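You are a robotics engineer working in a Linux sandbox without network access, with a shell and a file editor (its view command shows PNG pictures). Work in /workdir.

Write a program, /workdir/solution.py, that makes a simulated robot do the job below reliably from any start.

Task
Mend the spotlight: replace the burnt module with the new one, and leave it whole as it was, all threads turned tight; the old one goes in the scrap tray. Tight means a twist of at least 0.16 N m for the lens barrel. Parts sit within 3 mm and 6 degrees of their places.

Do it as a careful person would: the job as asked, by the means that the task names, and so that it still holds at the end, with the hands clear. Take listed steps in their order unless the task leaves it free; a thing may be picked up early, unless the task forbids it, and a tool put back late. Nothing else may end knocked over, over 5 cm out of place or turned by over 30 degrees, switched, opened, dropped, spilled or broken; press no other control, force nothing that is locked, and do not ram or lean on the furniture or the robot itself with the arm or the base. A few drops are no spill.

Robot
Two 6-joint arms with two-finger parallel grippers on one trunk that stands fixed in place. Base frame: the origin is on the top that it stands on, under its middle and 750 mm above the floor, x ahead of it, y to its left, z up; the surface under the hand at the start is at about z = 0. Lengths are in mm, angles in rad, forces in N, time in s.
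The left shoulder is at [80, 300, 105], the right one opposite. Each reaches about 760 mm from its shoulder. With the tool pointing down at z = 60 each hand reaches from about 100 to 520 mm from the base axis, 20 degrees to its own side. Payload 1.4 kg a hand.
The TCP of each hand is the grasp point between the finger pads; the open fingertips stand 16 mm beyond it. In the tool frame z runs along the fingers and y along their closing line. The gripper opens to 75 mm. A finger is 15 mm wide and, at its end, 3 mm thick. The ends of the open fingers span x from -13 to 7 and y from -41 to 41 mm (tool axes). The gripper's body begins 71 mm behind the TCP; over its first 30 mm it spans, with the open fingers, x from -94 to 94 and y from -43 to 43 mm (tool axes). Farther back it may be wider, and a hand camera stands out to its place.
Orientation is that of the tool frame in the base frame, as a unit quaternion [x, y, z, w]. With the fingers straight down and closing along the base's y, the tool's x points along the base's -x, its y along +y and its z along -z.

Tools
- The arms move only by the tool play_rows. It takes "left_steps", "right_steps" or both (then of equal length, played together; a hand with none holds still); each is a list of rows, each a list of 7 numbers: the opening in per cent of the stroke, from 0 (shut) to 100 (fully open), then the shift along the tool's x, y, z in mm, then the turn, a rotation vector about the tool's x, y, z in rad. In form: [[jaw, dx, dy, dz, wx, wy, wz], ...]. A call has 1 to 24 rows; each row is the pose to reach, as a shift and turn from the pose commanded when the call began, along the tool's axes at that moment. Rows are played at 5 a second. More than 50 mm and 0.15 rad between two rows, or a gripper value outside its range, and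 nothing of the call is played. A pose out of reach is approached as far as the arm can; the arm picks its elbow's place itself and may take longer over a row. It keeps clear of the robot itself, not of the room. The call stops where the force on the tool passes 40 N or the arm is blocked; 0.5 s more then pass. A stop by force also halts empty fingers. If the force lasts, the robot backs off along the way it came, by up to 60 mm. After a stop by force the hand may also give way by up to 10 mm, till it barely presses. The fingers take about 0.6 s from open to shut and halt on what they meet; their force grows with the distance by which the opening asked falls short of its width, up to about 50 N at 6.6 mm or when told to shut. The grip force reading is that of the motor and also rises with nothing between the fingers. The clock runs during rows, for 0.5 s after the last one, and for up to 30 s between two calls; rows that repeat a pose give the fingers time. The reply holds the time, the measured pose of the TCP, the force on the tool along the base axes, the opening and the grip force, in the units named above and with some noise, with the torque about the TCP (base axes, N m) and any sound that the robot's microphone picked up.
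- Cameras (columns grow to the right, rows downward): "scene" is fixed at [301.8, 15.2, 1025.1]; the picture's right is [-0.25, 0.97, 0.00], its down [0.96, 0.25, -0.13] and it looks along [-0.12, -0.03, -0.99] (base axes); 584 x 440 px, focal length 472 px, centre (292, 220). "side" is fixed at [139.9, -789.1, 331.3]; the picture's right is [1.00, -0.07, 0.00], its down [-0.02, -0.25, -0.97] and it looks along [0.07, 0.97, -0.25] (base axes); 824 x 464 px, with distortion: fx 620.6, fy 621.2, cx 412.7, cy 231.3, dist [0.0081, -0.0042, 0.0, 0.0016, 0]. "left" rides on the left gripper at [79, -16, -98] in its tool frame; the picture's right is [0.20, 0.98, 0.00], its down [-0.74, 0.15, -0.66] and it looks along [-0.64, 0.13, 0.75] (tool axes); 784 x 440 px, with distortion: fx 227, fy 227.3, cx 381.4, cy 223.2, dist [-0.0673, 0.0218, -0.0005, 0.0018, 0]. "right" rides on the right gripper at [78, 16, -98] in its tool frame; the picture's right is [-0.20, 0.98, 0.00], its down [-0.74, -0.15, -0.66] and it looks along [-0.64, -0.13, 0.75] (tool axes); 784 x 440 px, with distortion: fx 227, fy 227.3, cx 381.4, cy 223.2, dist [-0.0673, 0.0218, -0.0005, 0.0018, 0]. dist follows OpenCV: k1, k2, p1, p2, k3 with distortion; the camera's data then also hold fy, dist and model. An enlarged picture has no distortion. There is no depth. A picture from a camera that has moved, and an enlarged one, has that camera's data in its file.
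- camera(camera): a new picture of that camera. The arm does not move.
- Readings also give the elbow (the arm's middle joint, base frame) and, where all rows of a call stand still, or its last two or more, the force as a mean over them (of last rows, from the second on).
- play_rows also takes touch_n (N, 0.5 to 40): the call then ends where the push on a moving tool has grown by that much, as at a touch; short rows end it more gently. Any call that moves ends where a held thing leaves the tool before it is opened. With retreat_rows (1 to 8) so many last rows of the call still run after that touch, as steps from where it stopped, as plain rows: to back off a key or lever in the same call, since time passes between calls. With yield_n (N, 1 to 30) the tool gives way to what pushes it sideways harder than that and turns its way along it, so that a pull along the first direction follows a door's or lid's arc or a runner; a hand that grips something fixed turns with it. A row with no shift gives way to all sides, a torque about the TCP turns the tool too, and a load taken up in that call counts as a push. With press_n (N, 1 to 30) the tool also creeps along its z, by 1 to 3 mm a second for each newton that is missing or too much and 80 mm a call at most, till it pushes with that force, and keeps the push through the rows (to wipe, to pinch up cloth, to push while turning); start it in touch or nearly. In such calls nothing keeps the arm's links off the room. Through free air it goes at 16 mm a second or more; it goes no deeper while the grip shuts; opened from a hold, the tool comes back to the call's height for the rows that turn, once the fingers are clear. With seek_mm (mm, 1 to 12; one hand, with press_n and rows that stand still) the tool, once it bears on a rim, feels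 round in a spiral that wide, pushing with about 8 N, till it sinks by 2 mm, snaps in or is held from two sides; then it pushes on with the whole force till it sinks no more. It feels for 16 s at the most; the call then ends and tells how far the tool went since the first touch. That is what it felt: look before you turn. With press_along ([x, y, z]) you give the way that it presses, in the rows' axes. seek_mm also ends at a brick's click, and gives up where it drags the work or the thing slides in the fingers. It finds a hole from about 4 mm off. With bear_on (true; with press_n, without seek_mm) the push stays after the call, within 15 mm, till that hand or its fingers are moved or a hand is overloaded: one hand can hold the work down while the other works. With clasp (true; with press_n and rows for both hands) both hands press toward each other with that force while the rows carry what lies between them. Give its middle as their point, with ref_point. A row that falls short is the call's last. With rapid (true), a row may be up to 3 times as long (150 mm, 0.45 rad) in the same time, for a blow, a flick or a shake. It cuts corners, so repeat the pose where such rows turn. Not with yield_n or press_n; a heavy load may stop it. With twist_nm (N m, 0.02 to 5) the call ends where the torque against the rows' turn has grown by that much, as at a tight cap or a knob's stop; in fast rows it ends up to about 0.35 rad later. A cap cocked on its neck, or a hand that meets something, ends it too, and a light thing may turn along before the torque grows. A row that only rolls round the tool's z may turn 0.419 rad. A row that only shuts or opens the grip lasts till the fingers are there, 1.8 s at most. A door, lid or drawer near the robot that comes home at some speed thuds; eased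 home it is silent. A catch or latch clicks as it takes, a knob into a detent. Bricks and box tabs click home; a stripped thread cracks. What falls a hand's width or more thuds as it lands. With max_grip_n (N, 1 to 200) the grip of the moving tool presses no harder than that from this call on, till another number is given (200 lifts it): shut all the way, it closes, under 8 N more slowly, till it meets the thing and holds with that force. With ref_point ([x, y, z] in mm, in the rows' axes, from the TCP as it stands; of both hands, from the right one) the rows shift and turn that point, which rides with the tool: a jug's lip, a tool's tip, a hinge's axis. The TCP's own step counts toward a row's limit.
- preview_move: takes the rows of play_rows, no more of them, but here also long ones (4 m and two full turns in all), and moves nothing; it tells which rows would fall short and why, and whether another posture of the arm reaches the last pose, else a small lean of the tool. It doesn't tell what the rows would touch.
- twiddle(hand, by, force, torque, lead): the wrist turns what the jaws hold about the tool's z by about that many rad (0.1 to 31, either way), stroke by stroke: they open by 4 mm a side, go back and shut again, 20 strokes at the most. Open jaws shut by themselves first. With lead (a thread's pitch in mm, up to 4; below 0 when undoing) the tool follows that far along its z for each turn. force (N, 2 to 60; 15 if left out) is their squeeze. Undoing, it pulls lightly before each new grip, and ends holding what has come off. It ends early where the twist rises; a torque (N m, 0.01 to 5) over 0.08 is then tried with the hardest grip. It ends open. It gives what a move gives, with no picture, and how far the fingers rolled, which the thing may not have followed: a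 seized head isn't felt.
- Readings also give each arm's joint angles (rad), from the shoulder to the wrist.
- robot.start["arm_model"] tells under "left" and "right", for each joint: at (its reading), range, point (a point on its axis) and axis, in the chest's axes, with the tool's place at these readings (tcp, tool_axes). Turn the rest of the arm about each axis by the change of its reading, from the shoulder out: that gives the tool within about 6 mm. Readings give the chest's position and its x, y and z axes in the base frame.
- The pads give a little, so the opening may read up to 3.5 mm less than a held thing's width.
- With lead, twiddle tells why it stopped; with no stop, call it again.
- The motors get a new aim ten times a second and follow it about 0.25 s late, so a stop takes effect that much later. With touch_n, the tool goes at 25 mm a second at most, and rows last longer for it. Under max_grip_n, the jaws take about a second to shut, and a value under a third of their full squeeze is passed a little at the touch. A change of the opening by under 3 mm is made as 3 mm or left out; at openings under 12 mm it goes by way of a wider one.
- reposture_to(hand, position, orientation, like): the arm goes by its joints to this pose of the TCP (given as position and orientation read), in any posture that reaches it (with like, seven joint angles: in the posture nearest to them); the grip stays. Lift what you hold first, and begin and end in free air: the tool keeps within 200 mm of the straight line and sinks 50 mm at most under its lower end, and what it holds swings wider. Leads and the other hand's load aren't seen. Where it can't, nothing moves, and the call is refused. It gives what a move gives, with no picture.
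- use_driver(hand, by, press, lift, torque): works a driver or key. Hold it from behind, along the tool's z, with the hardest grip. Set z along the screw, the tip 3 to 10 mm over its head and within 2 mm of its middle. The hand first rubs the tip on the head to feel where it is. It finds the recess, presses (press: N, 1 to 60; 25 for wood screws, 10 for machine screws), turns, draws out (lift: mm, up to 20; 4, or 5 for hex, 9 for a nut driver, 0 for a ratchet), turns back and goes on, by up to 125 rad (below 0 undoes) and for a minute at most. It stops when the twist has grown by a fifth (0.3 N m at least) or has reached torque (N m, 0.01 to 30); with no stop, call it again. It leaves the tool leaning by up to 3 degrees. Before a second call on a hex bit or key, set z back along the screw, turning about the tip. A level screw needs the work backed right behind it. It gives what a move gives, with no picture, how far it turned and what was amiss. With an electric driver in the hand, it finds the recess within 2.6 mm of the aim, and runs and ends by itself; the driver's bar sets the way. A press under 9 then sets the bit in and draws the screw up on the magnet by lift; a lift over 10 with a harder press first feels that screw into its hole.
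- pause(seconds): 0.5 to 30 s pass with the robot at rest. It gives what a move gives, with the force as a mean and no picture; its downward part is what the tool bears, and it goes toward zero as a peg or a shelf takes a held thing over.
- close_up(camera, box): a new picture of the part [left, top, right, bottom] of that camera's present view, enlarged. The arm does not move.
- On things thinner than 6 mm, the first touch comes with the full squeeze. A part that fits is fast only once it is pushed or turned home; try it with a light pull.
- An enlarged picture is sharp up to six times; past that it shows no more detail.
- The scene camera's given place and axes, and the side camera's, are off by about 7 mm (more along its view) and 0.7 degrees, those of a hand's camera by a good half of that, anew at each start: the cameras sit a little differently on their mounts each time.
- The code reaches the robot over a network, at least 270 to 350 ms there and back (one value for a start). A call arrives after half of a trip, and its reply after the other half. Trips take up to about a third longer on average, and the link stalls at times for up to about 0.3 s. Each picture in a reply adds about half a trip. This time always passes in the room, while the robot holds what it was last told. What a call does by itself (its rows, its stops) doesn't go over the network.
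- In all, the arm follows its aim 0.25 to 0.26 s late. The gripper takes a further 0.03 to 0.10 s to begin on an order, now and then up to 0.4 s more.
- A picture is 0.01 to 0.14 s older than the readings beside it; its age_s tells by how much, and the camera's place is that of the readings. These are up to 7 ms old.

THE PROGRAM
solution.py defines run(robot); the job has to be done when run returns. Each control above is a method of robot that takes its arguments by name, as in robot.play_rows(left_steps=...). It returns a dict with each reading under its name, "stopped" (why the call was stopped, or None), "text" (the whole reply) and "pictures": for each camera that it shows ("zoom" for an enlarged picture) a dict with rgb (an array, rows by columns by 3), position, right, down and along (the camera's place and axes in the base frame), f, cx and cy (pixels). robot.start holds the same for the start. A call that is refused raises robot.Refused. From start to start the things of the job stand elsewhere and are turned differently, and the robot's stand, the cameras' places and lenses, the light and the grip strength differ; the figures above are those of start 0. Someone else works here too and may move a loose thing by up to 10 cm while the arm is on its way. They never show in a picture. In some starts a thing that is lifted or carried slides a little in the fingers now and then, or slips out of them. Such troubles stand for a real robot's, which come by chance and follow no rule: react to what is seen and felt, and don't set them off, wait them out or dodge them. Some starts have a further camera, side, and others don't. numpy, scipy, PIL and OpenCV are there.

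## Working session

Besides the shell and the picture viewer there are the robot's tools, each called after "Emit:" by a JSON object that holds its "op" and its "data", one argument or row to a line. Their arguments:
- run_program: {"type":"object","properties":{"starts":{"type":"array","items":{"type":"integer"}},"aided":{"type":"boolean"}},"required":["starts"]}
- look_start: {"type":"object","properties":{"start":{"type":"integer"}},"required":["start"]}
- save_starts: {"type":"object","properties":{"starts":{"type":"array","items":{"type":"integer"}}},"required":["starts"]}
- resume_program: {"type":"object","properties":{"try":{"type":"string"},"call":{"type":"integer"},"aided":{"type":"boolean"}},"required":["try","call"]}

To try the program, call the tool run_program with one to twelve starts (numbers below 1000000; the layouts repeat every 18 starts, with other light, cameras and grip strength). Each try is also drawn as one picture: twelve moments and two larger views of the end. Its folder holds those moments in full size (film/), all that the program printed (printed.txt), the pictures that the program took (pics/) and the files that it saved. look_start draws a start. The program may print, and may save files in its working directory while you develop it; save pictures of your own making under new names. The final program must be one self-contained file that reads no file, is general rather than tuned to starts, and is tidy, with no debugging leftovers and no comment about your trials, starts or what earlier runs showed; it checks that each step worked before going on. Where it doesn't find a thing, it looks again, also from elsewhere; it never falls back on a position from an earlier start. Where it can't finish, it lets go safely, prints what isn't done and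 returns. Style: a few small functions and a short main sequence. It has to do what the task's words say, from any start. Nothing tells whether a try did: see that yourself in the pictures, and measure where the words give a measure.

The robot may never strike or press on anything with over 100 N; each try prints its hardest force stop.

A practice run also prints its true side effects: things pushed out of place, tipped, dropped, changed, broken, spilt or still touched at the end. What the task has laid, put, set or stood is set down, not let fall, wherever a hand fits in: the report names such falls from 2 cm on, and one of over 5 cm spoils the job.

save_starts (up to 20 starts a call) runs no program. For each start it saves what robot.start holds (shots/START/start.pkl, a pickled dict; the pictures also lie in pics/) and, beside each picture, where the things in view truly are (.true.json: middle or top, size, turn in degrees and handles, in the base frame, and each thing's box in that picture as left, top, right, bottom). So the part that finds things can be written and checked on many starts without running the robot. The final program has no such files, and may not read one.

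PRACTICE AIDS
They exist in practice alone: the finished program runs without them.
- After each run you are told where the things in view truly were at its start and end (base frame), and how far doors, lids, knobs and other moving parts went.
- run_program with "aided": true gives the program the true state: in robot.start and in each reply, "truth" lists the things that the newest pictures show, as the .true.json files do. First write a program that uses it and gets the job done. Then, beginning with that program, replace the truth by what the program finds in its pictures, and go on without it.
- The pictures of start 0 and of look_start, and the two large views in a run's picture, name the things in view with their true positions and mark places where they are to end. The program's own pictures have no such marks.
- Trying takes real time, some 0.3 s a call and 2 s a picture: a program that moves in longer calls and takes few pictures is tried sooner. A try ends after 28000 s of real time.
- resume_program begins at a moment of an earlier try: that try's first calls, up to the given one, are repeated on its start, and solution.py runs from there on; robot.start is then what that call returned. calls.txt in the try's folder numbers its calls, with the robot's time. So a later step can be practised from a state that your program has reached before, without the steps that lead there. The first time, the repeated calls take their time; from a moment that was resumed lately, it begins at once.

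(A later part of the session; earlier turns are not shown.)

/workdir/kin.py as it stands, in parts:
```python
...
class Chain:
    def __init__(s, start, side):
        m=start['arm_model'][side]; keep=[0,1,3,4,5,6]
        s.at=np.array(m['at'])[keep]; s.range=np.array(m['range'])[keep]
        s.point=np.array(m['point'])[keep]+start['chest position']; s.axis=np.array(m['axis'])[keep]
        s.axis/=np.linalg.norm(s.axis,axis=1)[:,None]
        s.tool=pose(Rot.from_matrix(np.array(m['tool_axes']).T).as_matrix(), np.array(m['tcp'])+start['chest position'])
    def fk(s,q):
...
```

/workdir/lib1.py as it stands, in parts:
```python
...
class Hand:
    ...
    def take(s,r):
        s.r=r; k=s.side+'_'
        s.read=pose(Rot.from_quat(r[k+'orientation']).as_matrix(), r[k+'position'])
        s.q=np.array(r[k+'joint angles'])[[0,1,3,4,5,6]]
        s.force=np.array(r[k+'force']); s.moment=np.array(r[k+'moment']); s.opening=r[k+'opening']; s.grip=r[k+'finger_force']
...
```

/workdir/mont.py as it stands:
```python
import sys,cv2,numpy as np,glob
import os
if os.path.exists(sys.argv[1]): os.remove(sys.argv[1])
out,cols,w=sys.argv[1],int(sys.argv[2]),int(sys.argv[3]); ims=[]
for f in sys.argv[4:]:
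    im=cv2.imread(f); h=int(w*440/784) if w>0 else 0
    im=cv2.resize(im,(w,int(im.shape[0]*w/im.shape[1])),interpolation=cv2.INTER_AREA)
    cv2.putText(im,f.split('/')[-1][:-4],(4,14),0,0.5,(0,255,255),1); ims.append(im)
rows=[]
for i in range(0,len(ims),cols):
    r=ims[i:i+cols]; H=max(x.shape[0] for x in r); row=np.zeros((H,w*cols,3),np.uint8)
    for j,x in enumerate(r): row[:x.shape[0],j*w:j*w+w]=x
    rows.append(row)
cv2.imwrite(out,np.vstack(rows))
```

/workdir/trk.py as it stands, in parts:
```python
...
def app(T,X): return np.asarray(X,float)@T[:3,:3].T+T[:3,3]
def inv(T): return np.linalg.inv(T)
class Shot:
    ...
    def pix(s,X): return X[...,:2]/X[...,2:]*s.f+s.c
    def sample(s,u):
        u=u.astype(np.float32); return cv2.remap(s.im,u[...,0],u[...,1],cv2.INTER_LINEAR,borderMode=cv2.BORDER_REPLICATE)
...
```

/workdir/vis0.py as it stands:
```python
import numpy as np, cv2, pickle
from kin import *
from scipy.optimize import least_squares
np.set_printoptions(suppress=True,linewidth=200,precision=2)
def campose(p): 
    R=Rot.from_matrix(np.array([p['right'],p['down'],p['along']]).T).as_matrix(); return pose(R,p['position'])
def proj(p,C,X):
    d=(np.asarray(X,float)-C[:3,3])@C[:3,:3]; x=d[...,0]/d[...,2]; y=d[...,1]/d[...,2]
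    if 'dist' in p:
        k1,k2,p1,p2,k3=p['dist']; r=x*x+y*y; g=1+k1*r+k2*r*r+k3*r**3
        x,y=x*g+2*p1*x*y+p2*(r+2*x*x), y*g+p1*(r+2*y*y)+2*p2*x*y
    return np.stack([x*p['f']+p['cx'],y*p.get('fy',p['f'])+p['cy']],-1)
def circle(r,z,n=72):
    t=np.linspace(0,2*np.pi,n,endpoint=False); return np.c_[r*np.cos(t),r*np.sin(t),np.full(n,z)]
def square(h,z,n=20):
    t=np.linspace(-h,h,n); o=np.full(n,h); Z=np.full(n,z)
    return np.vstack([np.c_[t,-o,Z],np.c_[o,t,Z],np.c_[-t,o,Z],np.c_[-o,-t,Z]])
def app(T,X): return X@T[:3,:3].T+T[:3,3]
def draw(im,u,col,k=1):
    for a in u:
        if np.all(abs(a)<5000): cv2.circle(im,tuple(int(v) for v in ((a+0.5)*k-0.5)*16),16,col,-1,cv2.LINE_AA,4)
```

View /workdir/v/a.png

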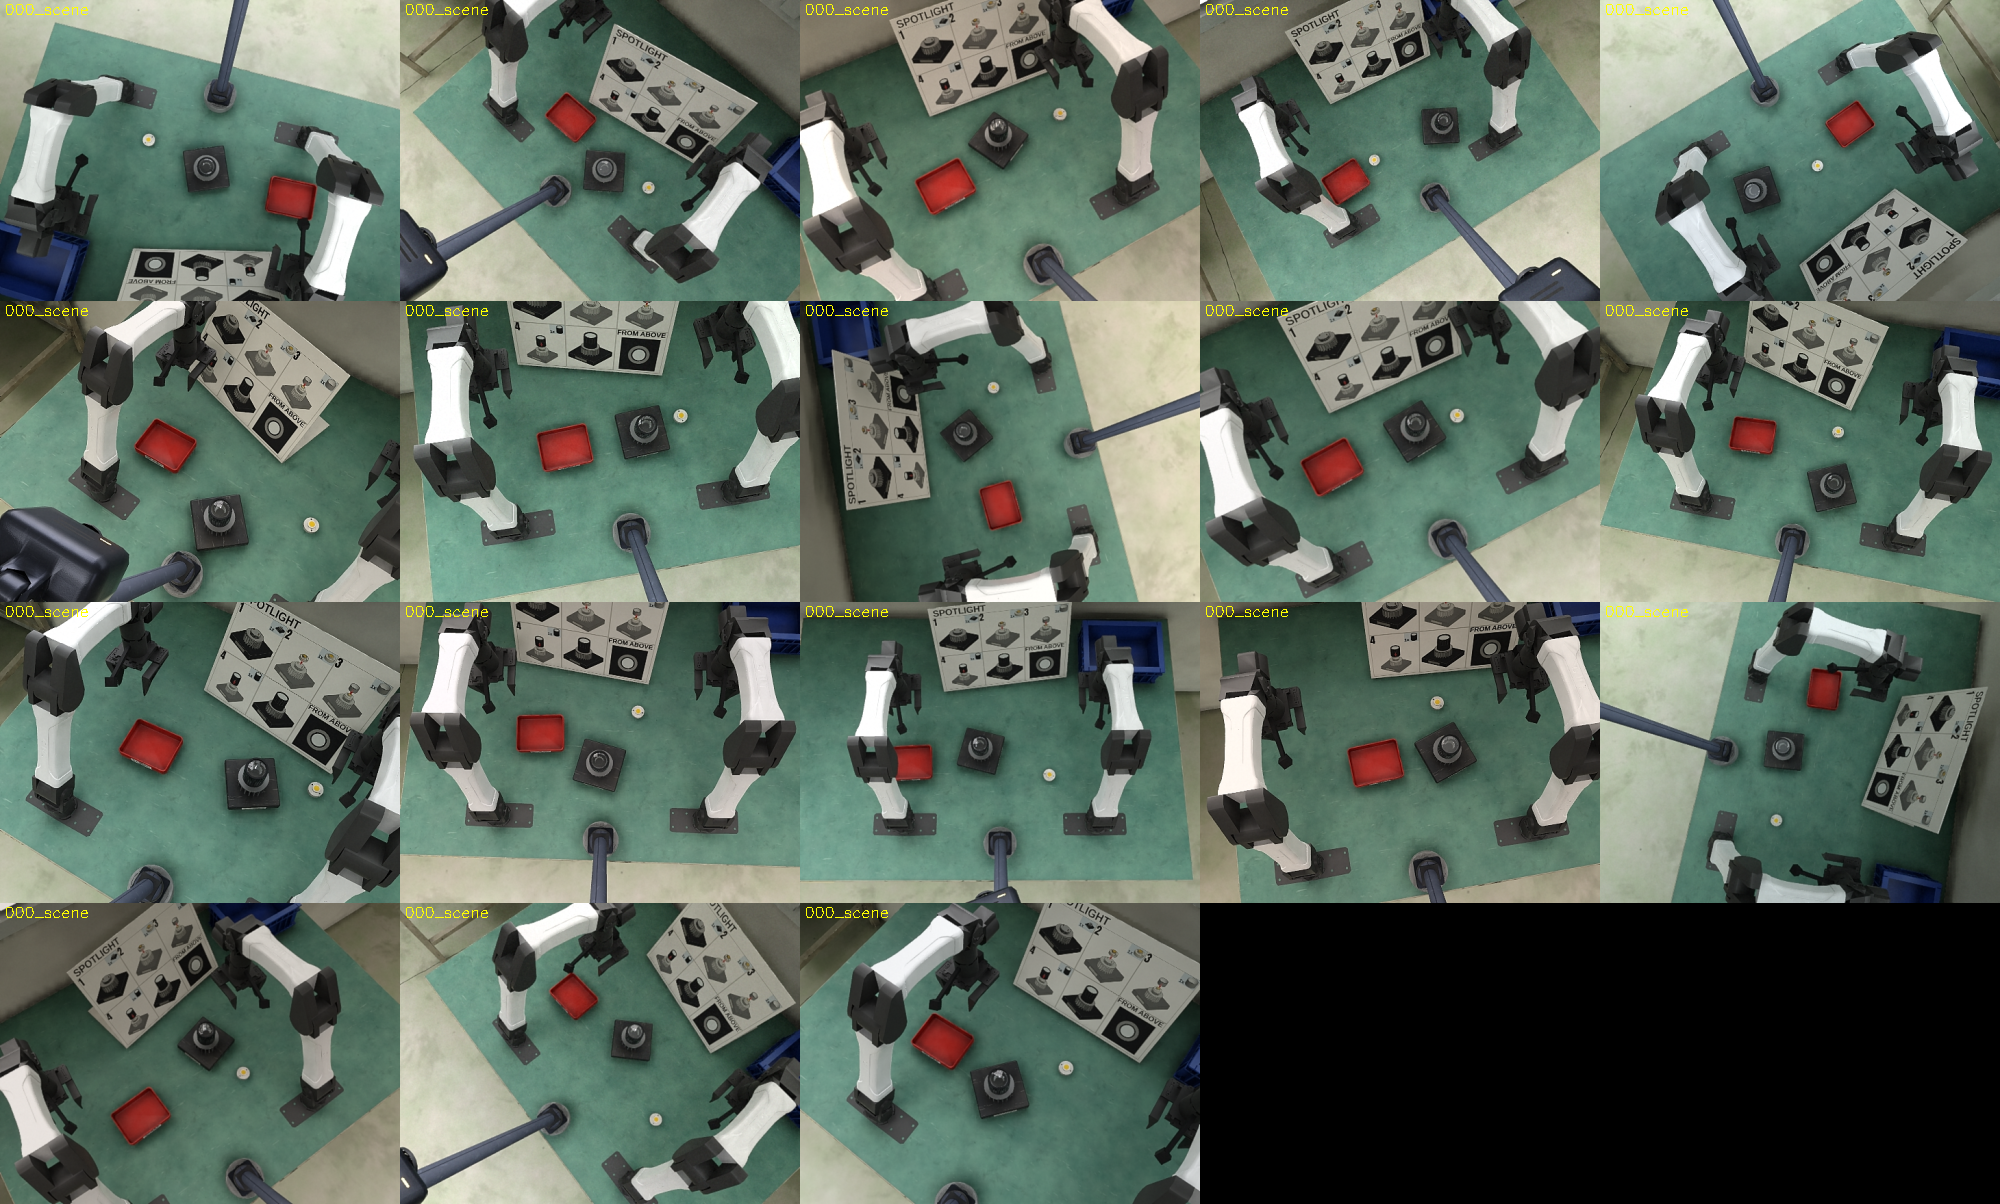

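View /workdir/runs/002_start1/leaf.png

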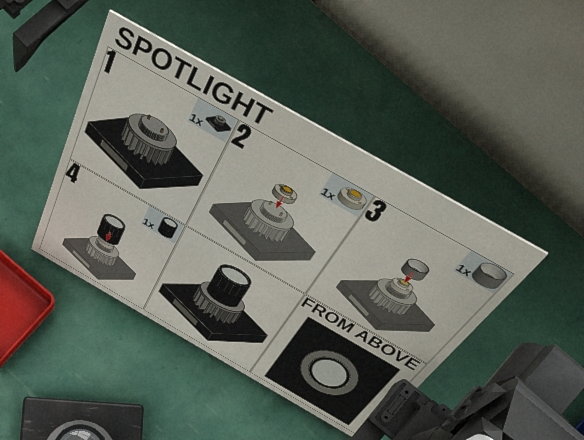

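```bash
cd /workdir; ls runs/008_start6/*.png | tr '\n' ' '; cd runs/008_start6; python3 ../../mont.py ../../v/a.png 4 480 h0.png lifted.png barrel_down.png cupw0.png cup_grip.png cup_up.png cup_down.png burnt0.png burnt_grip.png burnt_up.png burnt_down.png pinsw0.png pins0.png pins1.png pins2.png fingright.png
```

```text
runs/008_start6/barrel_down.png runs/008_start6/burnt0.png runs/008_start6/burnt1.png runs/008_start6/burnt2.png runs/008_start6/burnt3.png runs/008_start6/burnt_down.png runs/008_start6/burnt_grip.png runs/008_start6/burnt_up.png runs/008_start6/burntw0.png runs/008_start6/burntw1.png runs/008_start6/cup0.png runs/008_start6/cup1.png runs/008_start6/cup2.png runs/008_start6/cup3.png runs/008_start6/cup_down.png runs/008_start6/cup_grip.png runs/008_start6/cup_up.png runs/008_start6/cupw0.png runs/008_start6/cupw1.png runs/008_start6/film.png runs/008_start6/fingright.png runs/008_start6/h0.png runs/008_start6/h0_o.png runs/008_start6/h1.png runs/008_start6/h1_o.png runs/008_start6/h2.png runs/008_start6/h2_o.png runs/008_start6/lifted.png runs/008_start6/pins0.png runs/008_start6/pins1.png runs/008_start6/pins2.png runs/008_start6/pins3.png runs/008_start6/pinsw0.png runs/008_start6/pinsw1.png runs/008_start6/st5.png runs/008_start6/st6.png runs/008_start6/st7.png runs/008_start6/st8.png runs/008_start6/st9.png 
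```

View /workdir/v/a.png

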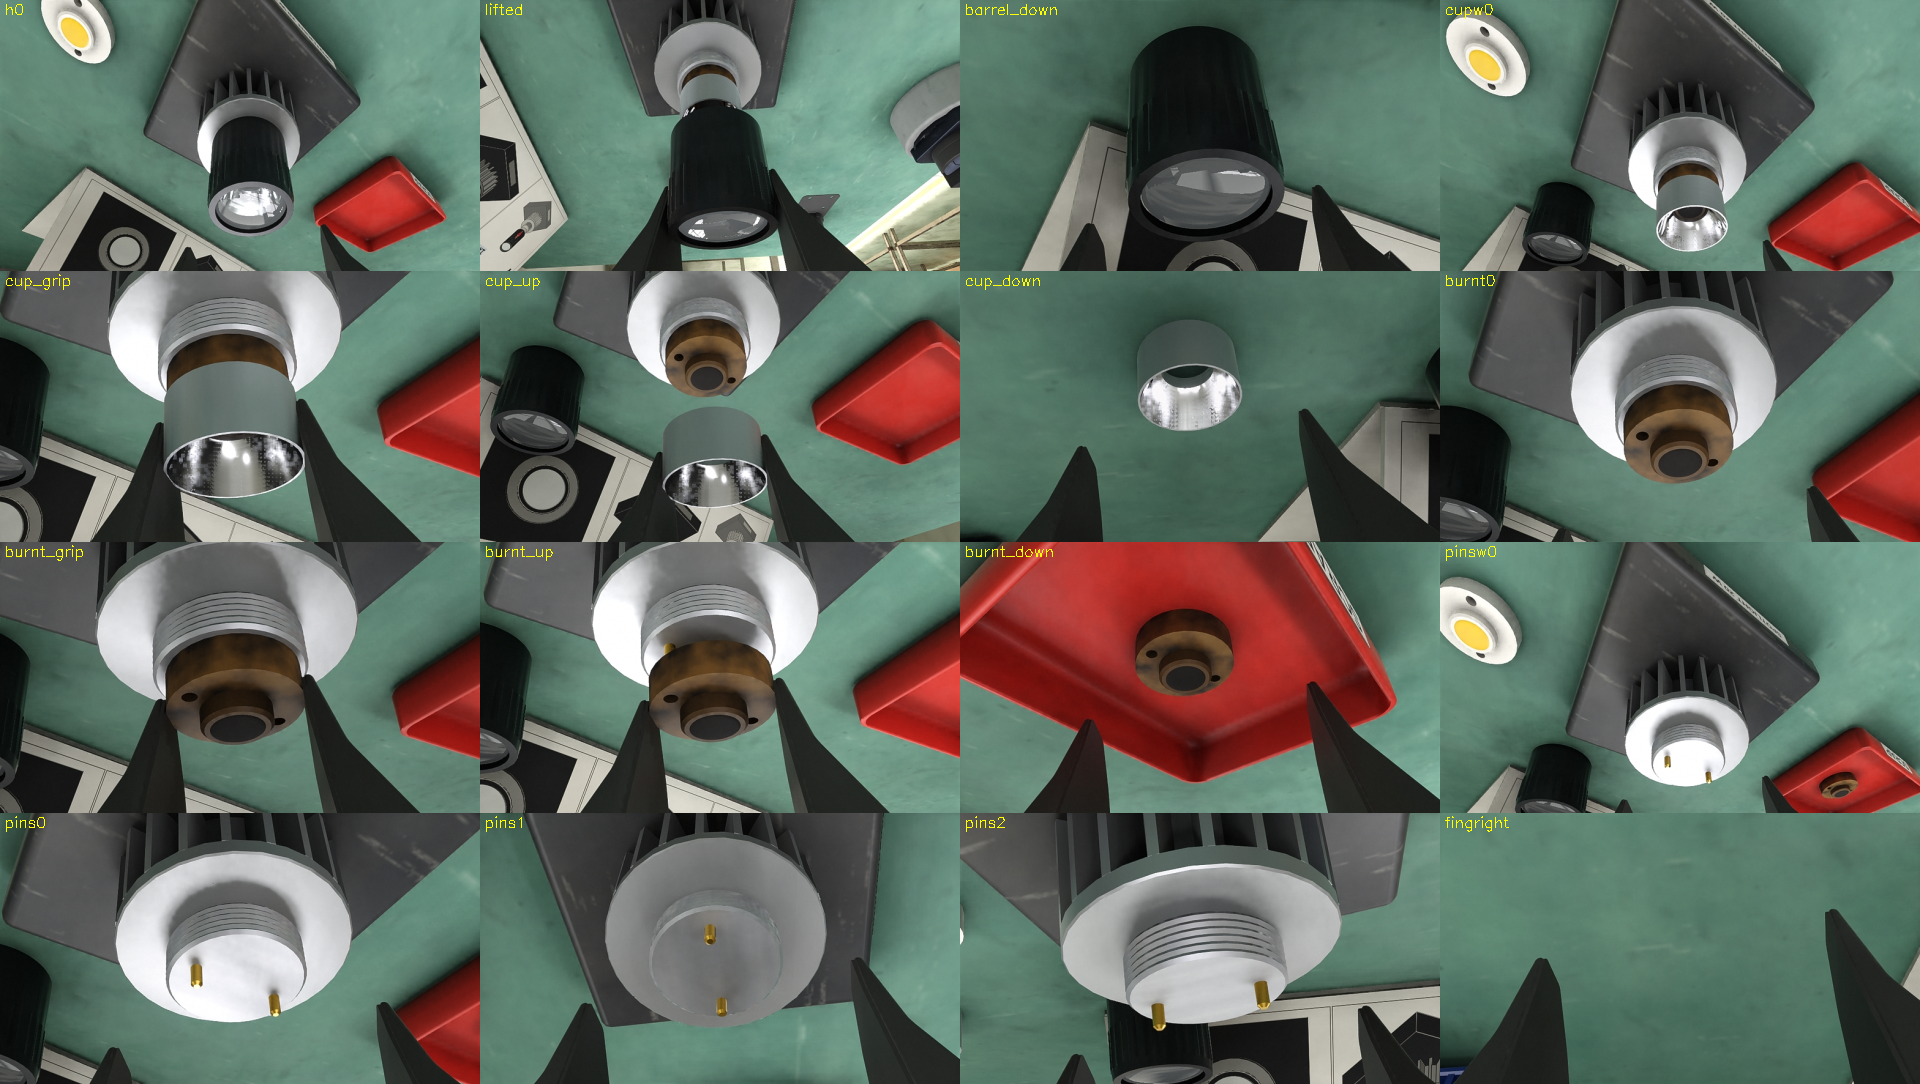

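```bash
cd /workdir; mkdir -p old; mv e?.py t?.py lib0.py vis0.py old/; cp old/t8.py old/e5.py . ; cat > s1.py <<'E'
exec(open('kin.py').read()); exec(open('trk.py').read()); import pickle,json,sys
np.set_printoptions(suppress=True,linewidth=200,precision=2)
CELL=2.
GRID=np.dstack([*np.meshgrid(np.arange(0,620,CELL),np.arange(-480,480,CELL),indexing='ij'),np.zeros((310,480))])
def top(shot,z):
    u=shot.pix(app(inv(shot.pose),GRID+z*Z)); im=shot.sample(u); im[((u<0)|(u>shot.size)).any(-1)]=0; return im
ims=[]
for i in range(18):
    s=pickle.load(open(f'shots/{i}/start.pkl','rb')); p=s['pictures']['scene']; sh=Shot(p)
    im=top(sh,15); tab=np.median(im[50:220,140:340].reshape(-1,3),0)
    t={x['name']:x for x in json.load(open(f'shots/{i}/pics/000_scene.true.json'))['things']}
    at=lambda n,dx=0:im[int((t[n]['centre'][0]+dx)/2),int((t[n]['centre'][1]+480)/2)]
    print(i,p.get('dist'),np.array(p['position']),p['f'],tab,np.log(tab[1]/tab[0]).round(2),at('scrap tray'),at('spotlight body',45))
    g=np.log((im[...,1]+5)/(im[...,0]+5))/np.log(tab[1]/tab[0])
    ims.append(np.hstack([im,np.dstack([np.clip(g*200,0,255)]*3)]))
cv2.imwrite('v/a.png',cv2.resize(np.vstack([np.hstack(ims[k:k+3]) for k in range(0,18,3)])[...,::-1],None,fx=.65,fy=.65,interpolation=cv2.INTER_AREA))
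E
python3 s1.py
```

```text
0 None [ 301.8   15.2 1025.1] 472.3 [ 76.99 114.1   99.43] 0.39 [158.31  44.86  40.62] [34.07 35.04 35.28]
1 None [  87.3 -122.9 1008.1] 443.6 [75.85 97.37 84.53] 0.25 [167.91  46.11  38.78] [41.47 41.89 40.45]
2 None [ 24.4 110.2 949.2] 504.9 [ 93.71 117.52  98.38] 0.23 [191.37  51.43  43.2 ] [94.92 90.13 85.13]
3 None [ 89.5  78.  986. ] 405.4 [ 79.77 113.67  97.3 ] 0.35 [172.35  45.86  40.06] [34.34 35.19 34.98]
4 None [313.1 -73.6 995.4] 414.9 [ 82.29 117.98 105.36] 0.36 [168.76  52.73  48.91] [30.79 32.4  32.3 ]
5 None [-107.9 -136.6  995.3] 588.4 [ 85.98 118.8  100.9 ] 0.32 [168.77  46.66  41.3 ] [102.57 104.42 100.79]
6 None [ 93.4  69.2 950.9] 505.2 [ 79.6  113.08  95.85] 0.35 [179.22  56.54  49.63] [78.56 82.69 80.03]
7 None [ 302.6   66.8 1030.5] 453.8 [ 86.31 111.39  94.9 ] 0.26 [170.42  49.5   43.02] [50.93 50.84 49.4 ]
8 None [114.3  73.2 959.7] 505.8 [ 82.99 110.73  94.57] 0.29 [159.64  45.05  38.97] [88.85 91.82 89.15]
9 None [  12.   -18.6 1008.2] 461.4 [ 79.97 114.81  98.21] 0.36 [160.92  44.23  38.45] [33.22 34.32 35.32]
10 None [   2.5 -134.   911.9] 549.1 [ 85.42 118.18 103.35] 0.32 [166.68  42.18  36.73] [55.98 59.15 58.98]
11 None [  90.6   -2.4 1002.3] 490.6 [ 84.94 114.1   98.86] 0.3 [164.93  45.41  39.62] [49.91 49.12 48.59]
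12 None [ -13.1    9.2 1331.3] 604.4 [ 74.1  110.42  95.46] 0.4 [161.41  41.32  35.99] [53.94 55.84 56.47]
13 None [ 134.1   52.  1012.8] 530.2 [ 83.98 104.33  88.73] 0.22 [170.44  51.4   45.57] [147.62 143.52 140.64]
14 None [ 288.2  -70.7 1034.3] 426.9 [ 65.05 100.01  87.  ] 0.43 [133.38  35.13  28.8 ] [28.32 30.16 30.56]
15 None [  38.6  108.3 1023.5] 517.3 [ 77.17 101.02  85.55] 0.27 [148.71  39.42  33.11] [59.92 59.12 56.36]
16 None [ 104.4 -100.8  993.6] 440.3 [ 81.54 117.01 100.6 ] 0.36 [161.97  41.51  36.28] [74.12 75.75 75.34]
17 None [ 89.2 -70.5 977.7] 549.4 [ 74.88 109.75  96.2 ] 0.38 [153.08  39.22  34.6 ] [60.81 62.63 63.39][ WARN:0@0.630] global loadsave.cpp:1063 imwrite_ Unsupported depth image for selected encoder is fallbacked to CV_8U.
```

View /workdir/v/a.png

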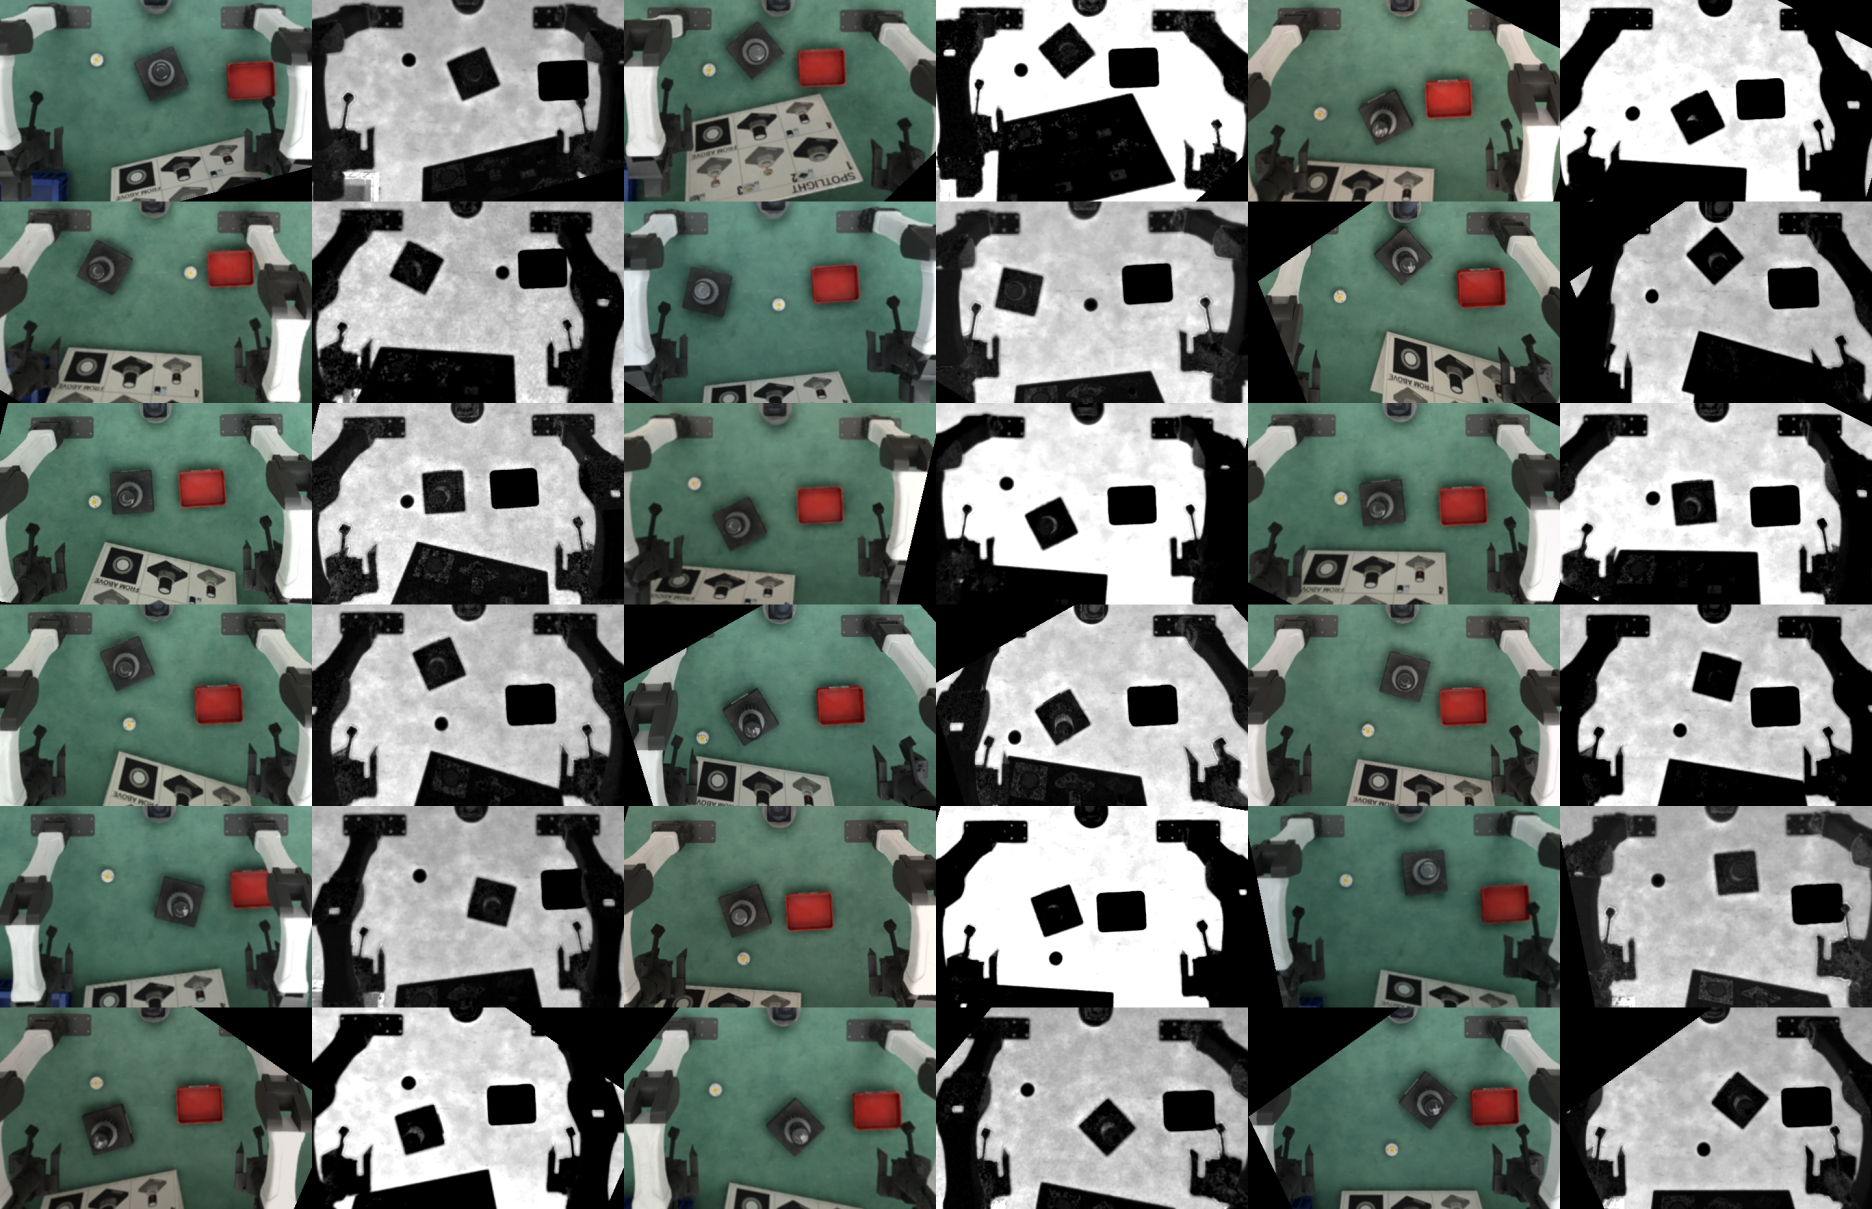

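```bash
cd /workdir; mkdir -p src; cat > src/a_geom.py <<'E'
"""Mend the spotlight: swap its burnt module for the new one and close it tight again.

The scene camera gives rough places. Exact places come from the hand cameras, by fitting each
thing's edges to an enlarged picture; the same fits correct the arms' own pose readings.
Lengths are in mm, angles in rad, forces in N. A pose is a 4 x 4 matrix.
"""
import cv2
import numpy as np
from numpy.linalg import inv, norm
from scipy.spatial.transform import Rotation

UP = np.array([0.0, 0.0, 1.0])
FLIP = np.diag([-1.0, 1.0, -1.0])    # the tool's axes with the fingers straight down
NECK_TOP, PIN_TOP = 74.0, 81.0       # heights on the spotlight's body
PIN_OFFSET = 14.5                    # the pins and the modules' holes, from the axis
PITCH = 2.0                          # of the barrel's thread
FINGER_REACH = 17.5                  # how far a leaning fingertip hangs below the TCP


class Trouble(Exception):
    """A step did not work."""


# ---------------------------------------------------------------- poses

def pose(rotation=np.eye(3), position=(0, 0, 0)):
    return np.vstack([np.c_[rotation, np.asarray(position, float)], [0, 0, 0, 1]])


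def rot(vector):
    return Rotation.from_rotvec(vector).as_matrix()


def upright(position, yaw=0.0):
    return pose(rot(yaw * UP), position)


def yaw_of(T):
    return np.arctan2(-T[0, 1], T[1, 1])


def at_height(T, z):
    return pose(T[:3, :3], [T[0, 3], T[1, 3], z])


def apply(T, points):
    return np.asarray(points, float) @ T[:3, :3].T + T[:3, 3]


def gap(A, B):
    """The shift and the turn, along the base axes, that take pose B to pose A."""
    return np.r_[A[:3, 3] - B[:3, 3], Rotation.from_matrix(A[:3, :3] @ B[:3, :3].T).as_rotvec()]


def nudge(T, change):
    return pose(rot(change[3:]) @ T[:3, :3], T[:3, 3] + change[:3])


def wrap(angle, period=2 * np.pi):
    return (angle + period / 2) % period - period / 2


def hand_pose(point, heading, lean):
    """The tool with a point between its fingertips; they lean toward the heading."""
    facing = rot(heading * UP)
    return pose(facing @ rot([0, -lean, 0]) @ FLIP, point - 2.5 * facing[:, 0])


E
cat > src/b_edges.py <<'E'
# ---------------------------------------------------------------- what the things look like
# A shape lists the edges seen from an eye, in the thing's own frame. Each row holds a point, the
# tangent, the outward direction and the colour step from outside to inside (zeros: any step).

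BRIGHT = np.full(3, 1 / 3)
DARK, ANY = -BRIGHT, np.zeros(3)
NOT_GREEN, YELLOW = np.array([1.0, -1, 0]), np.array([0.4, 0.1, -0.5])


def edge(points, *directions):
    return np.hstack([points] + [np.broadcast_to(d, points.shape) for d in directions])


def rim(radius, z, step=ANY, n=60, x=0.0):
    angle = np.linspace(0, 2 * np.pi, n, endpoint=False)
    out = np.c_[np.cos(angle), np.sin(angle), 0 * angle]
    return edge(out * radius + [x, 0, z], np.cross(UP, out), out, step)


def near(edges, eye, least=0.1):
    """Those edges that face the eye."""
    sight = eye - edges[:, :3]
    return edges[(sight * edges[:, 6:9]).sum(1) > least * norm(sight[:, :2], axis=1)]


def far(edges, eye):
    return edges[((eye - edges[:, :3]) * edges[:, 6:9]).sum(1) < 0]


def flanks(eye, radius, low, high, step=ANY, n=8, x=0.0):
    """The two outlines of an upright cylinder."""
    middle = np.arctan2(eye[1], eye[0] - x)
    half = np.arccos(min(1, radius / np.hypot(eye[0] - x, eye[1])))
    outs = [rot((middle + side * half) * UP)[:, 0] for side in (-1, 1)]
    line = np.linspace([x, 0, low], [x, 0, high], n)
    return np.vstack([edge(line + radius * out, UP, out, step) for out in outs])


def hidden(points, eye, radius, low, high):
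    """Which points an upright cylinder at the origin hides from the eye."""
    sight = eye - points
    ends = (np.array([[low], [high]]) - points[:, 2]) / (sight[:, 2] + 1e-9)
    first, last = np.maximum(ends.min(0), 0), np.minimum(ends.max(0), 1)
    nearest = -(points[:, :2] * sight[:, :2]).sum(1) / ((sight[:, :2] ** 2).sum(1) + 1e-9)
    passing = points[:, :2] + np.clip(nearest, first, last)[:, None] * sight[:, :2]
    return (first < last) & (norm(passing, axis=1) < radius)


def past(edges, eye, *cylinder):
    return edges[~hidden(edges[:, :3], eye, *cylinder)]


def plate_shape(eye):
    """The far sides of the foot plate, whose upper edges are rounded."""
    edges = []
    for quarter in range(4):
        out, along = rot(quarter * np.pi / 2 * UP)[:, :2].T
        centre = 60.5 * out + 21.3 * UP
        normal = np.cross(eye - centre, along)
        normal *= np.sign(normal @ out) / norm(normal)
        if eye @ out < 65:
            line = np.linspace(-56 * along, 56 * along, 25)
            edges.append(edge(centre + 4.5 * normal + line, along, normal, NOT_GREEN))
    return past(np.vstack(edges), eye, 40, 22, 63)


def body_shape(eye):
    flange = [far(rim(37.6, 61.9, BRIGHT, 96), eye), near(rim(37.85, 61.5, ANY, 96), eye, 0.2),
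              near(rim(37.85, 57, ANY, 96), eye, 0.3)]
    neck = [near(rim(21, NECK_TOP), eye, 0), near(rim(21.95, NECK_TOP - 1), eye, 0)]
    return np.vstack([past(np.vstack([plate_shape(eye)] + flange), eye, 23, 63, 75)] + neck)


def pins_shape(eye):
    return np.vstack([flanks(eye, 1.6, NECK_TOP + 1, PIN_TOP - 2, YELLOW, 8, x)
                      for x in (-PIN_OFFSET, PIN_OFFSET)])


def holes_shape(eye):
    holes = [rim(2.1, 11, DARK, 16, x) for x in (-PIN_OFFSET, PIN_OFFSET)]
    return past(np.vstack(holes), eye, 10.6, 11.2, 17.5)


def module_shape(eye, side, top, diode):
    return np.vstack([near(rim(19, 0, side), eye), flanks(eye, 19, 2, 9, side, 6),
                      past(rim(19, 11, top), eye, 10.6, 11.2, 17.5), holes_shape(eye),
                      near(rim(10, 16, ANY, 40), eye, 0), rim(7.45, 17, diode, 40)])


def new_shape(eye):
    return module_shape(eye, ANY, BRIGHT, YELLOW)


def burnt_shape(eye):
    return module_shape(eye, ANY, ANY, -YELLOW)


def cup_shape(eye):
    return np.vstack([near(rim(20, 0), eye), flanks(eye, 20, 2, 20), rim(20, 22.2, BRIGHT)])


def barrel_shape(eye):
    return np.vstack([near(rim(26.6, 0, DARK), eye), flanks(eye, 26.7, 4, 23, DARK),
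                      flanks(eye, 27.3, 33, 50, DARK), rim(26.45, 58.3)])


def fingers_shape(opening):
    lines = [([7, 0, 16], [-3.55, 0, 16], [0, -1, 0]), ([-3.55, 0, 16], [-17.2, 0, 0], [0, -1, 0]),
             ([7, 0, 16], [7.8, 3, 16], UP), ([8.1, 2.5, 15], [10.2, 4.6, -5], [0, 1, 0])]
    one = np.vstack([edge(np.linspace(a, b, 14)[2:-2] + [0, opening / 2, 0],
                          np.subtract(b, a) / norm(np.subtract(b, a)), out, DARK)
                     for a, b, out in lines])
    return np.vstack([one, one * np.r_[np.tile([1, -1, 1], 3), 1, 1, 1]])


# ---------------------------------------------------------------- fitting a shape to a picture

class Shot:
    """A picture without distortion. Poses that are fitted to it are in its camera's frame."""

    def __init__(self, picture):
        self.image = cv2.GaussianBlur(picture["rgb"].astype(np.float32), (0, 0), 0.8)
        self.size = np.array(self.image.shape[1::-1])
        self.f, self.centre = picture["f"], np.array([picture["cx"], picture["cy"]]) - 0.5
        axes = np.array([picture["right"], picture["down"], picture["along"]]).T
        self.pose = pose(Rotation.from_matrix(axes).as_matrix(), picture["position"])
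        self.rgb = picture["rgb"]  #DEV

    def pixels(self, points):
        return points[..., :2] / points[..., 2:] * self.f + self.centre

    def sample(self, pixels, blur=0):
        image = cv2.GaussianBlur(self.image, (0, 0), blur) if blur else self.image
        return cv2.remap(image, pixels.astype(np.float32), None, cv2.INTER_LINEAR,
                         borderMode=cv2.BORDER_REPLICATE)

    def outline(self, T, shape, screens):
        """The shape's edges that show past the screens, with their pixels and normals."""
        edges = shape(inv(T)[:3, 3])
        points = apply(T, edges[:, :3])
        pixels = self.pixels(points)
        shown = (points[:, 2] > 20) & ((pixels > 3) & (pixels < self.size - 4)).all(1)
        for place, *cylinder in screens:
            shown &= ~hidden(apply(inv(place), points), inv(place)[:3, 3], *cylinder)
        edges, pixels = edges[shown], pixels[shown]
        along, out = (self.pixels(apply(T, edges[:, :3] + 0.1 * edges[:, k:k + 3])) - pixels
                      for k in (3, 6))
        normals = along[:, ::-1] * [1, -1] / (norm(along, axis=1)[:, None] + 1e-9)
        return edges, pixels, normals * np.sign((out * normals).sum(1))[:, None]

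    def steps(self, edges, pixels, normals, width):
        """How far along each normal the likeliest colour step lies, and how clear it is."""
        offsets = np.arange(-width - 1.5, width + 1.6, 0.5)
        line = pixels[:, None] + offsets[:, None] * normals[:, None]
        profile = sum(self.sample(line + k * normals[:, None, ::-1] * [1, -1])
                      for k in (-1.5, 0, 1.5)) / 3
        step = contrast(profile[:, :-4] - profile[:, 4:], edges[:, None, 9:])
        before, here, after, offsets = step[:, :-2], step[:, 1:-1], step[:, 2:], offsets[3:-3]
        peak = (here >= before) & (here > after) & (here > 3)
        score = peak * np.sqrt(np.clip(here, 0, 40)) * np.exp(-0.7 * (offsets / width) ** 2)
        best = np.arange(len(edges)), score.argmax(1)
        fraction = 0.25 * (before - after) / np.minimum(before - 2 * here + after, -1e-6)
        return (offsets + fraction * peak)[best], (peak * np.minimum(here / 12, 1))[best]

    def search(self, T, shape, span, screens=()):
        """Swing T about the camera, by up to span rad, to where its edges match best."""
        edges, pixels, normals = self.outline(T, shape, screens)
        if len(edges) < 10:
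            return T
        stride = max(2.0, span * self.f / 18)
        shifts = stride * np.mgrid[-18:19, -18:19].reshape(2, -1).T
        inner, outer, left, right = (
            self.sample(pixels + shifts[:, None] + stride * way, 0.6 * stride)
            for way in (-normals, normals, normals[:, ::-1] * [1, -1], normals[:, ::-1] * [-1, 1]))
        score = contrast(inner - outer, edges[:, 9:]) - contrast(left - right, ANY)
        shift = shifts[np.clip(score, 0, 15).mean(1).argmax()]
        old, new = (np.r_[(pixels.mean(0) + s - self.centre) / self.f, 1] for s in (0, shift))
        return pose(rot(np.cross(old / norm(old), new / norm(new)))) @ T

    def fit(self, T, shape, screens=(), sway=0.1, widths=(16, 10, 6, 4, 3, 2, 2)):
        """Draw T onto the picture's edges; also give the share of its edges that were met."""
        first, stiffness = T, 1 / np.repeat([15.0, sway], 3) ** 2
        for width in widths:
            edges, pixels, normals = self.outline(T, shape, screens)
            if len(edges) < 10:
                return first, 0.0
            offsets, clear = self.steps(edges, pixels, normals, width)
            found, scale = pixels + offsets[:, None] * normals, max(0.6, width / 4)
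            for _ in range(4):
                points = apply(T, edges[:, :3])
                miss = ((found - self.pixels(points)) * normals).sum(1)
                slope = np.c_[normals, -(normals * points[:, :2]).sum(1) / points[:, 2]]
                slope = slope * self.f / points[:, 2:] @ T[:3, :3]
                J = np.c_[slope, np.cross(edges[:, :3], slope)]
                weight = clear / (2 * scale * (1 + (miss / scale) ** 2)) ** 2
                change = np.linalg.solve(
                    J.T @ (J * weight[:, None]) + np.diag(stiffness),
                    J.T @ (weight * miss) + stiffness * gap(inv(T) @ first, pose()))
                T = T @ nudge(pose(), change)
        dev_fit(self, found - normals * miss[:, None], (clear > 0.3) & (abs(miss) < 1.2))  #DEV
        return T, np.mean((clear > 0.3) & (abs(miss) < 1.2))


def contrast(difference, step):
    return np.where(step.any(-1), (difference * step).sum(-1), norm(difference, axis=-1) / 1.7)


E
cat > src/c_arm.py <<'E'
# ---------------------------------------------------------------- the arms

class Arm:
    """One arm with its hand camera. Its soft joints make the pose reading inexact, so a Kalman
    filter keeps six joint offsets and a local pose offset, taught by what the camera sees."""

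    JOINTS = [0, 1, 3, 4, 5, 6]

    def __init__(self, robot, side):
        self.robot, self.side = robot, side
        model, chest = robot.start["arm_model"][side], robot.start["chest position"]
        self.zero, self.limits, self.axes, points = (
            np.array(model[key])[self.JOINTS] for key in ("at", "range", "axis", "point"))
        self.points = points + chest
        self.tool = pose(Rotation.from_matrix(np.array(model["tool_axes"]).T).as_matrix(),
                         np.add(model["tcp"], chest))
        self.note(robot.start)
        self.command, self.jaw = self.reading, 100.0
        self.lens = robot.start["pictures"][side]
        self.given_mount = self.mount = inv(self.reading) @ Shot(self.lens).pose
        self.offsets, self.taught_at = np.zeros(12), self.angles
        self.doubt = np.diag(np.r_[np.full(6, 0.02), 15, 15, 3, 0.01, 0.01, 0.03] ** 2)
        self.calibrated = False

    def note(self, reply):
        get = lambda name: reply[f"{self.side}_{name}"]
        self.reading = pose(Rotation.from_quat(get("orientation")).as_matrix(), get("position"))
        self.angles = np.array(get("joint angles"))[self.JOINTS]
        self.opening, self.force, self.twist = get("opening"), get("force"), get("moment")[2]
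        self.reply = reply  #DEV

    def forward(self, angles):
        """The tool's pose and its Jacobian."""
        T, points, axes = pose(), [], []
        for axis, point, angle in zip(self.axes, self.points, angles - self.zero):
            points.append(apply(T, point))
            axes.append(T[:3, :3] @ axis)
            R = rot(axis * angle)
            T = T @ pose(R, point - R @ point)
        T = T @ self.tool
        return T, np.c_[np.cross(axes, T[:3, 3] - points), axes].T

    def solve(self, goal):
        """Joint angles that reach the goal, or None."""
        angles, scale = self.zero.copy(), np.repeat([1 / 300, 1], 3)
        angles[0] = self.bearing(goal)
        for _ in range(16):
            T, J = self.forward(angles)
            miss, J = gap(goal, T) * scale, J * scale[:, None]
            if abs(miss).max() < 1e-3:
                return angles
            change = np.linalg.solve(J.T @ J + 1e-4 * np.eye(6), J.T @ miss)
            angles += change * min(1, 0.5 / abs(change).max())
        return None

    def margin(self, goal):
        """How far the joints stay from their limits at the goal."""
        angles = self.solve(goal)
        if angles is None:
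            return -1.0
        return min((angles - self.limits[:, 0]).min(), (self.limits[:, 1] - angles).min())

    def bearing(self, T):
        return np.arctan2(T[1, 3] - self.points[0, 1], T[0, 3] - self.points[0, 0])

    def polar(self, T):
        """Bearing, radius and height from the arm's foot; heading from the bearing, lean, roll."""
        bearing = self.bearing(T)
        angles = Rotation.from_matrix(rot(-bearing * UP) @ T[:3, :3] @ FLIP).as_euler("ZYX")
        return np.r_[bearing, norm(T[:2, 3] - self.points[0, :2]), T[2, 3], angles]

    def from_polar(self, values):
        bearing, radius, z, *angles = values
        return (upright(self.points[0] * [1, 1, 0], bearing)
                @ pose(Rotation.from_euler("ZYX", angles).as_matrix() @ FLIP, [radius, 0, z]))

    def effect(self, angles):
        return np.c_[self.forward(angles)[1], np.eye(6)]

    def where(self):
        return nudge(self.reading, self.effect(self.angles) @ self.offsets)

    def aim(self, goal):
        """The reading at which the tool is truly at the goal."""
        angles = self.solve(goal)
        return nudge(goal, -self.effect(self.angles if angles is None else angles) @ self.offsets)

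    def learn(self, true_pose, axes=slice(6)):
        moved = min(1, 2 * norm(self.angles - self.taught_at)) + 0.05
        self.doubt[6:, 6:] += np.diag(np.repeat([2, 0.006], 3) ** 2) * moved
        H, noise = self.effect(self.angles)[axes], np.diag(np.repeat([0.1, 0.003], 3)[axes] ** 2)
        gain = self.doubt @ H.T @ inv(H @ self.doubt @ H.T + noise)
        self.offsets = self.offsets + gain @ gap(true_pose, self.where())[axes]
        self.doubt, self.taught_at = self.doubt - gain @ H @ self.doubt, self.angles

    def play(self, commands, **options):
        """Run through commanded poses; give the reason if the robot stopped short."""
        for k in range(0, len(commands), 24):
            batch = commands[k:k + 24]
            rows = [[self.jaw, *gap(inv(self.command) @ T, pose()).tolist()] for T in batch]
            reply = self.robot.play_rows(**{f"{self.side}_steps": rows}, **options)
            self.note(reply)
            dev_play(self, batch, options)  #DEV
            self.command = self.reading if reply["stopped"] else batch[-1]
            if reply["stopped"]:
                return reply["stopped"]
        return None

    def line(self, start, end, step=35, turn=0.12):
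        a, b = self.polar(start), self.polar(end)
        way, spin = norm((b - a)[:3] * [max(a[1], b[1]), 1, 1]), abs(b - a)[[0, 3, 4, 5]].sum()
        count = int(max(way / step, spin / turn)) + 1
        return [self.from_polar(values) for values in np.linspace(a, b, count + 1)[1:]]

    def go(self, goal, step=35, turn=0.12, **options):
        end = self.aim(goal)
        return self.play(self.line(self.command, end, step, turn) + [end], **options)

    def shift(self, change, step=35, **options):
        """Move the command by a change, so that the joints keep the lag that they have."""
        end = nudge(self.command, change)
        return self.play(self.line(self.command, end, step) + [end], **options)

    def travel(self, goal, height):
        """Rise, swing round at the nearer radius, clear of what stands farther out, and sink."""
        a, b = self.polar(self.where()), self.polar(goal)
        stops = np.array([a, a, b, b])
        stops[:, 2] = np.maximum(height, stops[:, 2] * [1, 0, 0, 1])
        stops[1:3, 1] = np.clip(stops[1:3, 1], 230, max(230, min(a[1], b[1])))
        if norm(goal[:2, 3] - self.where()[:2, 3]) < 60:
            stops = stops[[0, 3]]
        commands = [self.command]
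        for stop in [self.from_polar(values) for values in stops] + [goal]:
            commands += self.line(commands[-1], self.aim(stop))
        if self.play(commands[1:] + commands[-1:]):
            raise Trouble(f"the {self.side} arm was stopped on its way")

    def open(self, width=75):
        self.jaw = min(100.0, width / 0.75)
        self.play([self.command] * 2)

    def shut(self, force):
        self.jaw = 0.0
        self.play([self.command] * 2, max_grip_n=force)

    def picture(self, points, border=10):
        """An enlarged picture of the given points."""
        seen = apply(inv(self.where() @ self.mount), points)
        pixels = seen[:, :2] / np.maximum(seen[:, 2:], 20) * self.lens["f"]
        pixels += [self.lens["cx"], self.lens["cy"]]
        size = np.array(self.lens["rgb"].shape[1::-1])
        low = np.clip(pixels.min(0) - border, 0, size - 40)
        box = np.r_[low, np.clip(pixels.max(0) + border, low + 40, size)].astype(int).tolist()
        reply = self.robot.close_up(camera=self.side, box=box)
        shot = Shot(reply["pictures"]["zoom"])
        dev_shot(self, shot, reply)  #DEV
        return shot

    def finger_screens(self):
        """Cylinders round the fingers, in the camera's frame."""
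        return [(inv(self.mount) @ upright([x, side * (self.opening / 2 + y), 0]), radius, -70, top)
                for side in (-1, 1) for x, y, radius, top in ((2, 3, 7, 17), (-4, 10, 15, 0))]

    def calibrate(self):
        """Find where the camera really sits, from the open fingers in its picture."""
        edges = fingers_shape(self.opening)
        shot, fits = self.picture(apply(self.where(), edges[:, :3]), 22), []
        for depth in (-12, -6, 0, 6, 12):
            T = upright(depth * UP) @ inv(self.given_mount)
            T = pose(T[:3, :3], shot.search(T, lambda eye: edges, 0.1)[:3, 3])
            fits.append(shot.fit(T, lambda eye: edges, sway=0.002))
        T, share = max(fits, key=lambda fit: fit[1])
        dev('mount', self.side, inv(T)[:3, 3], [round(f[1], 2) for f in fits])  #DEV
        self.calibrated = share > 0.65
        if self.calibrated:
            self.mount = inv(T)


E
```

```text
(no output)
```

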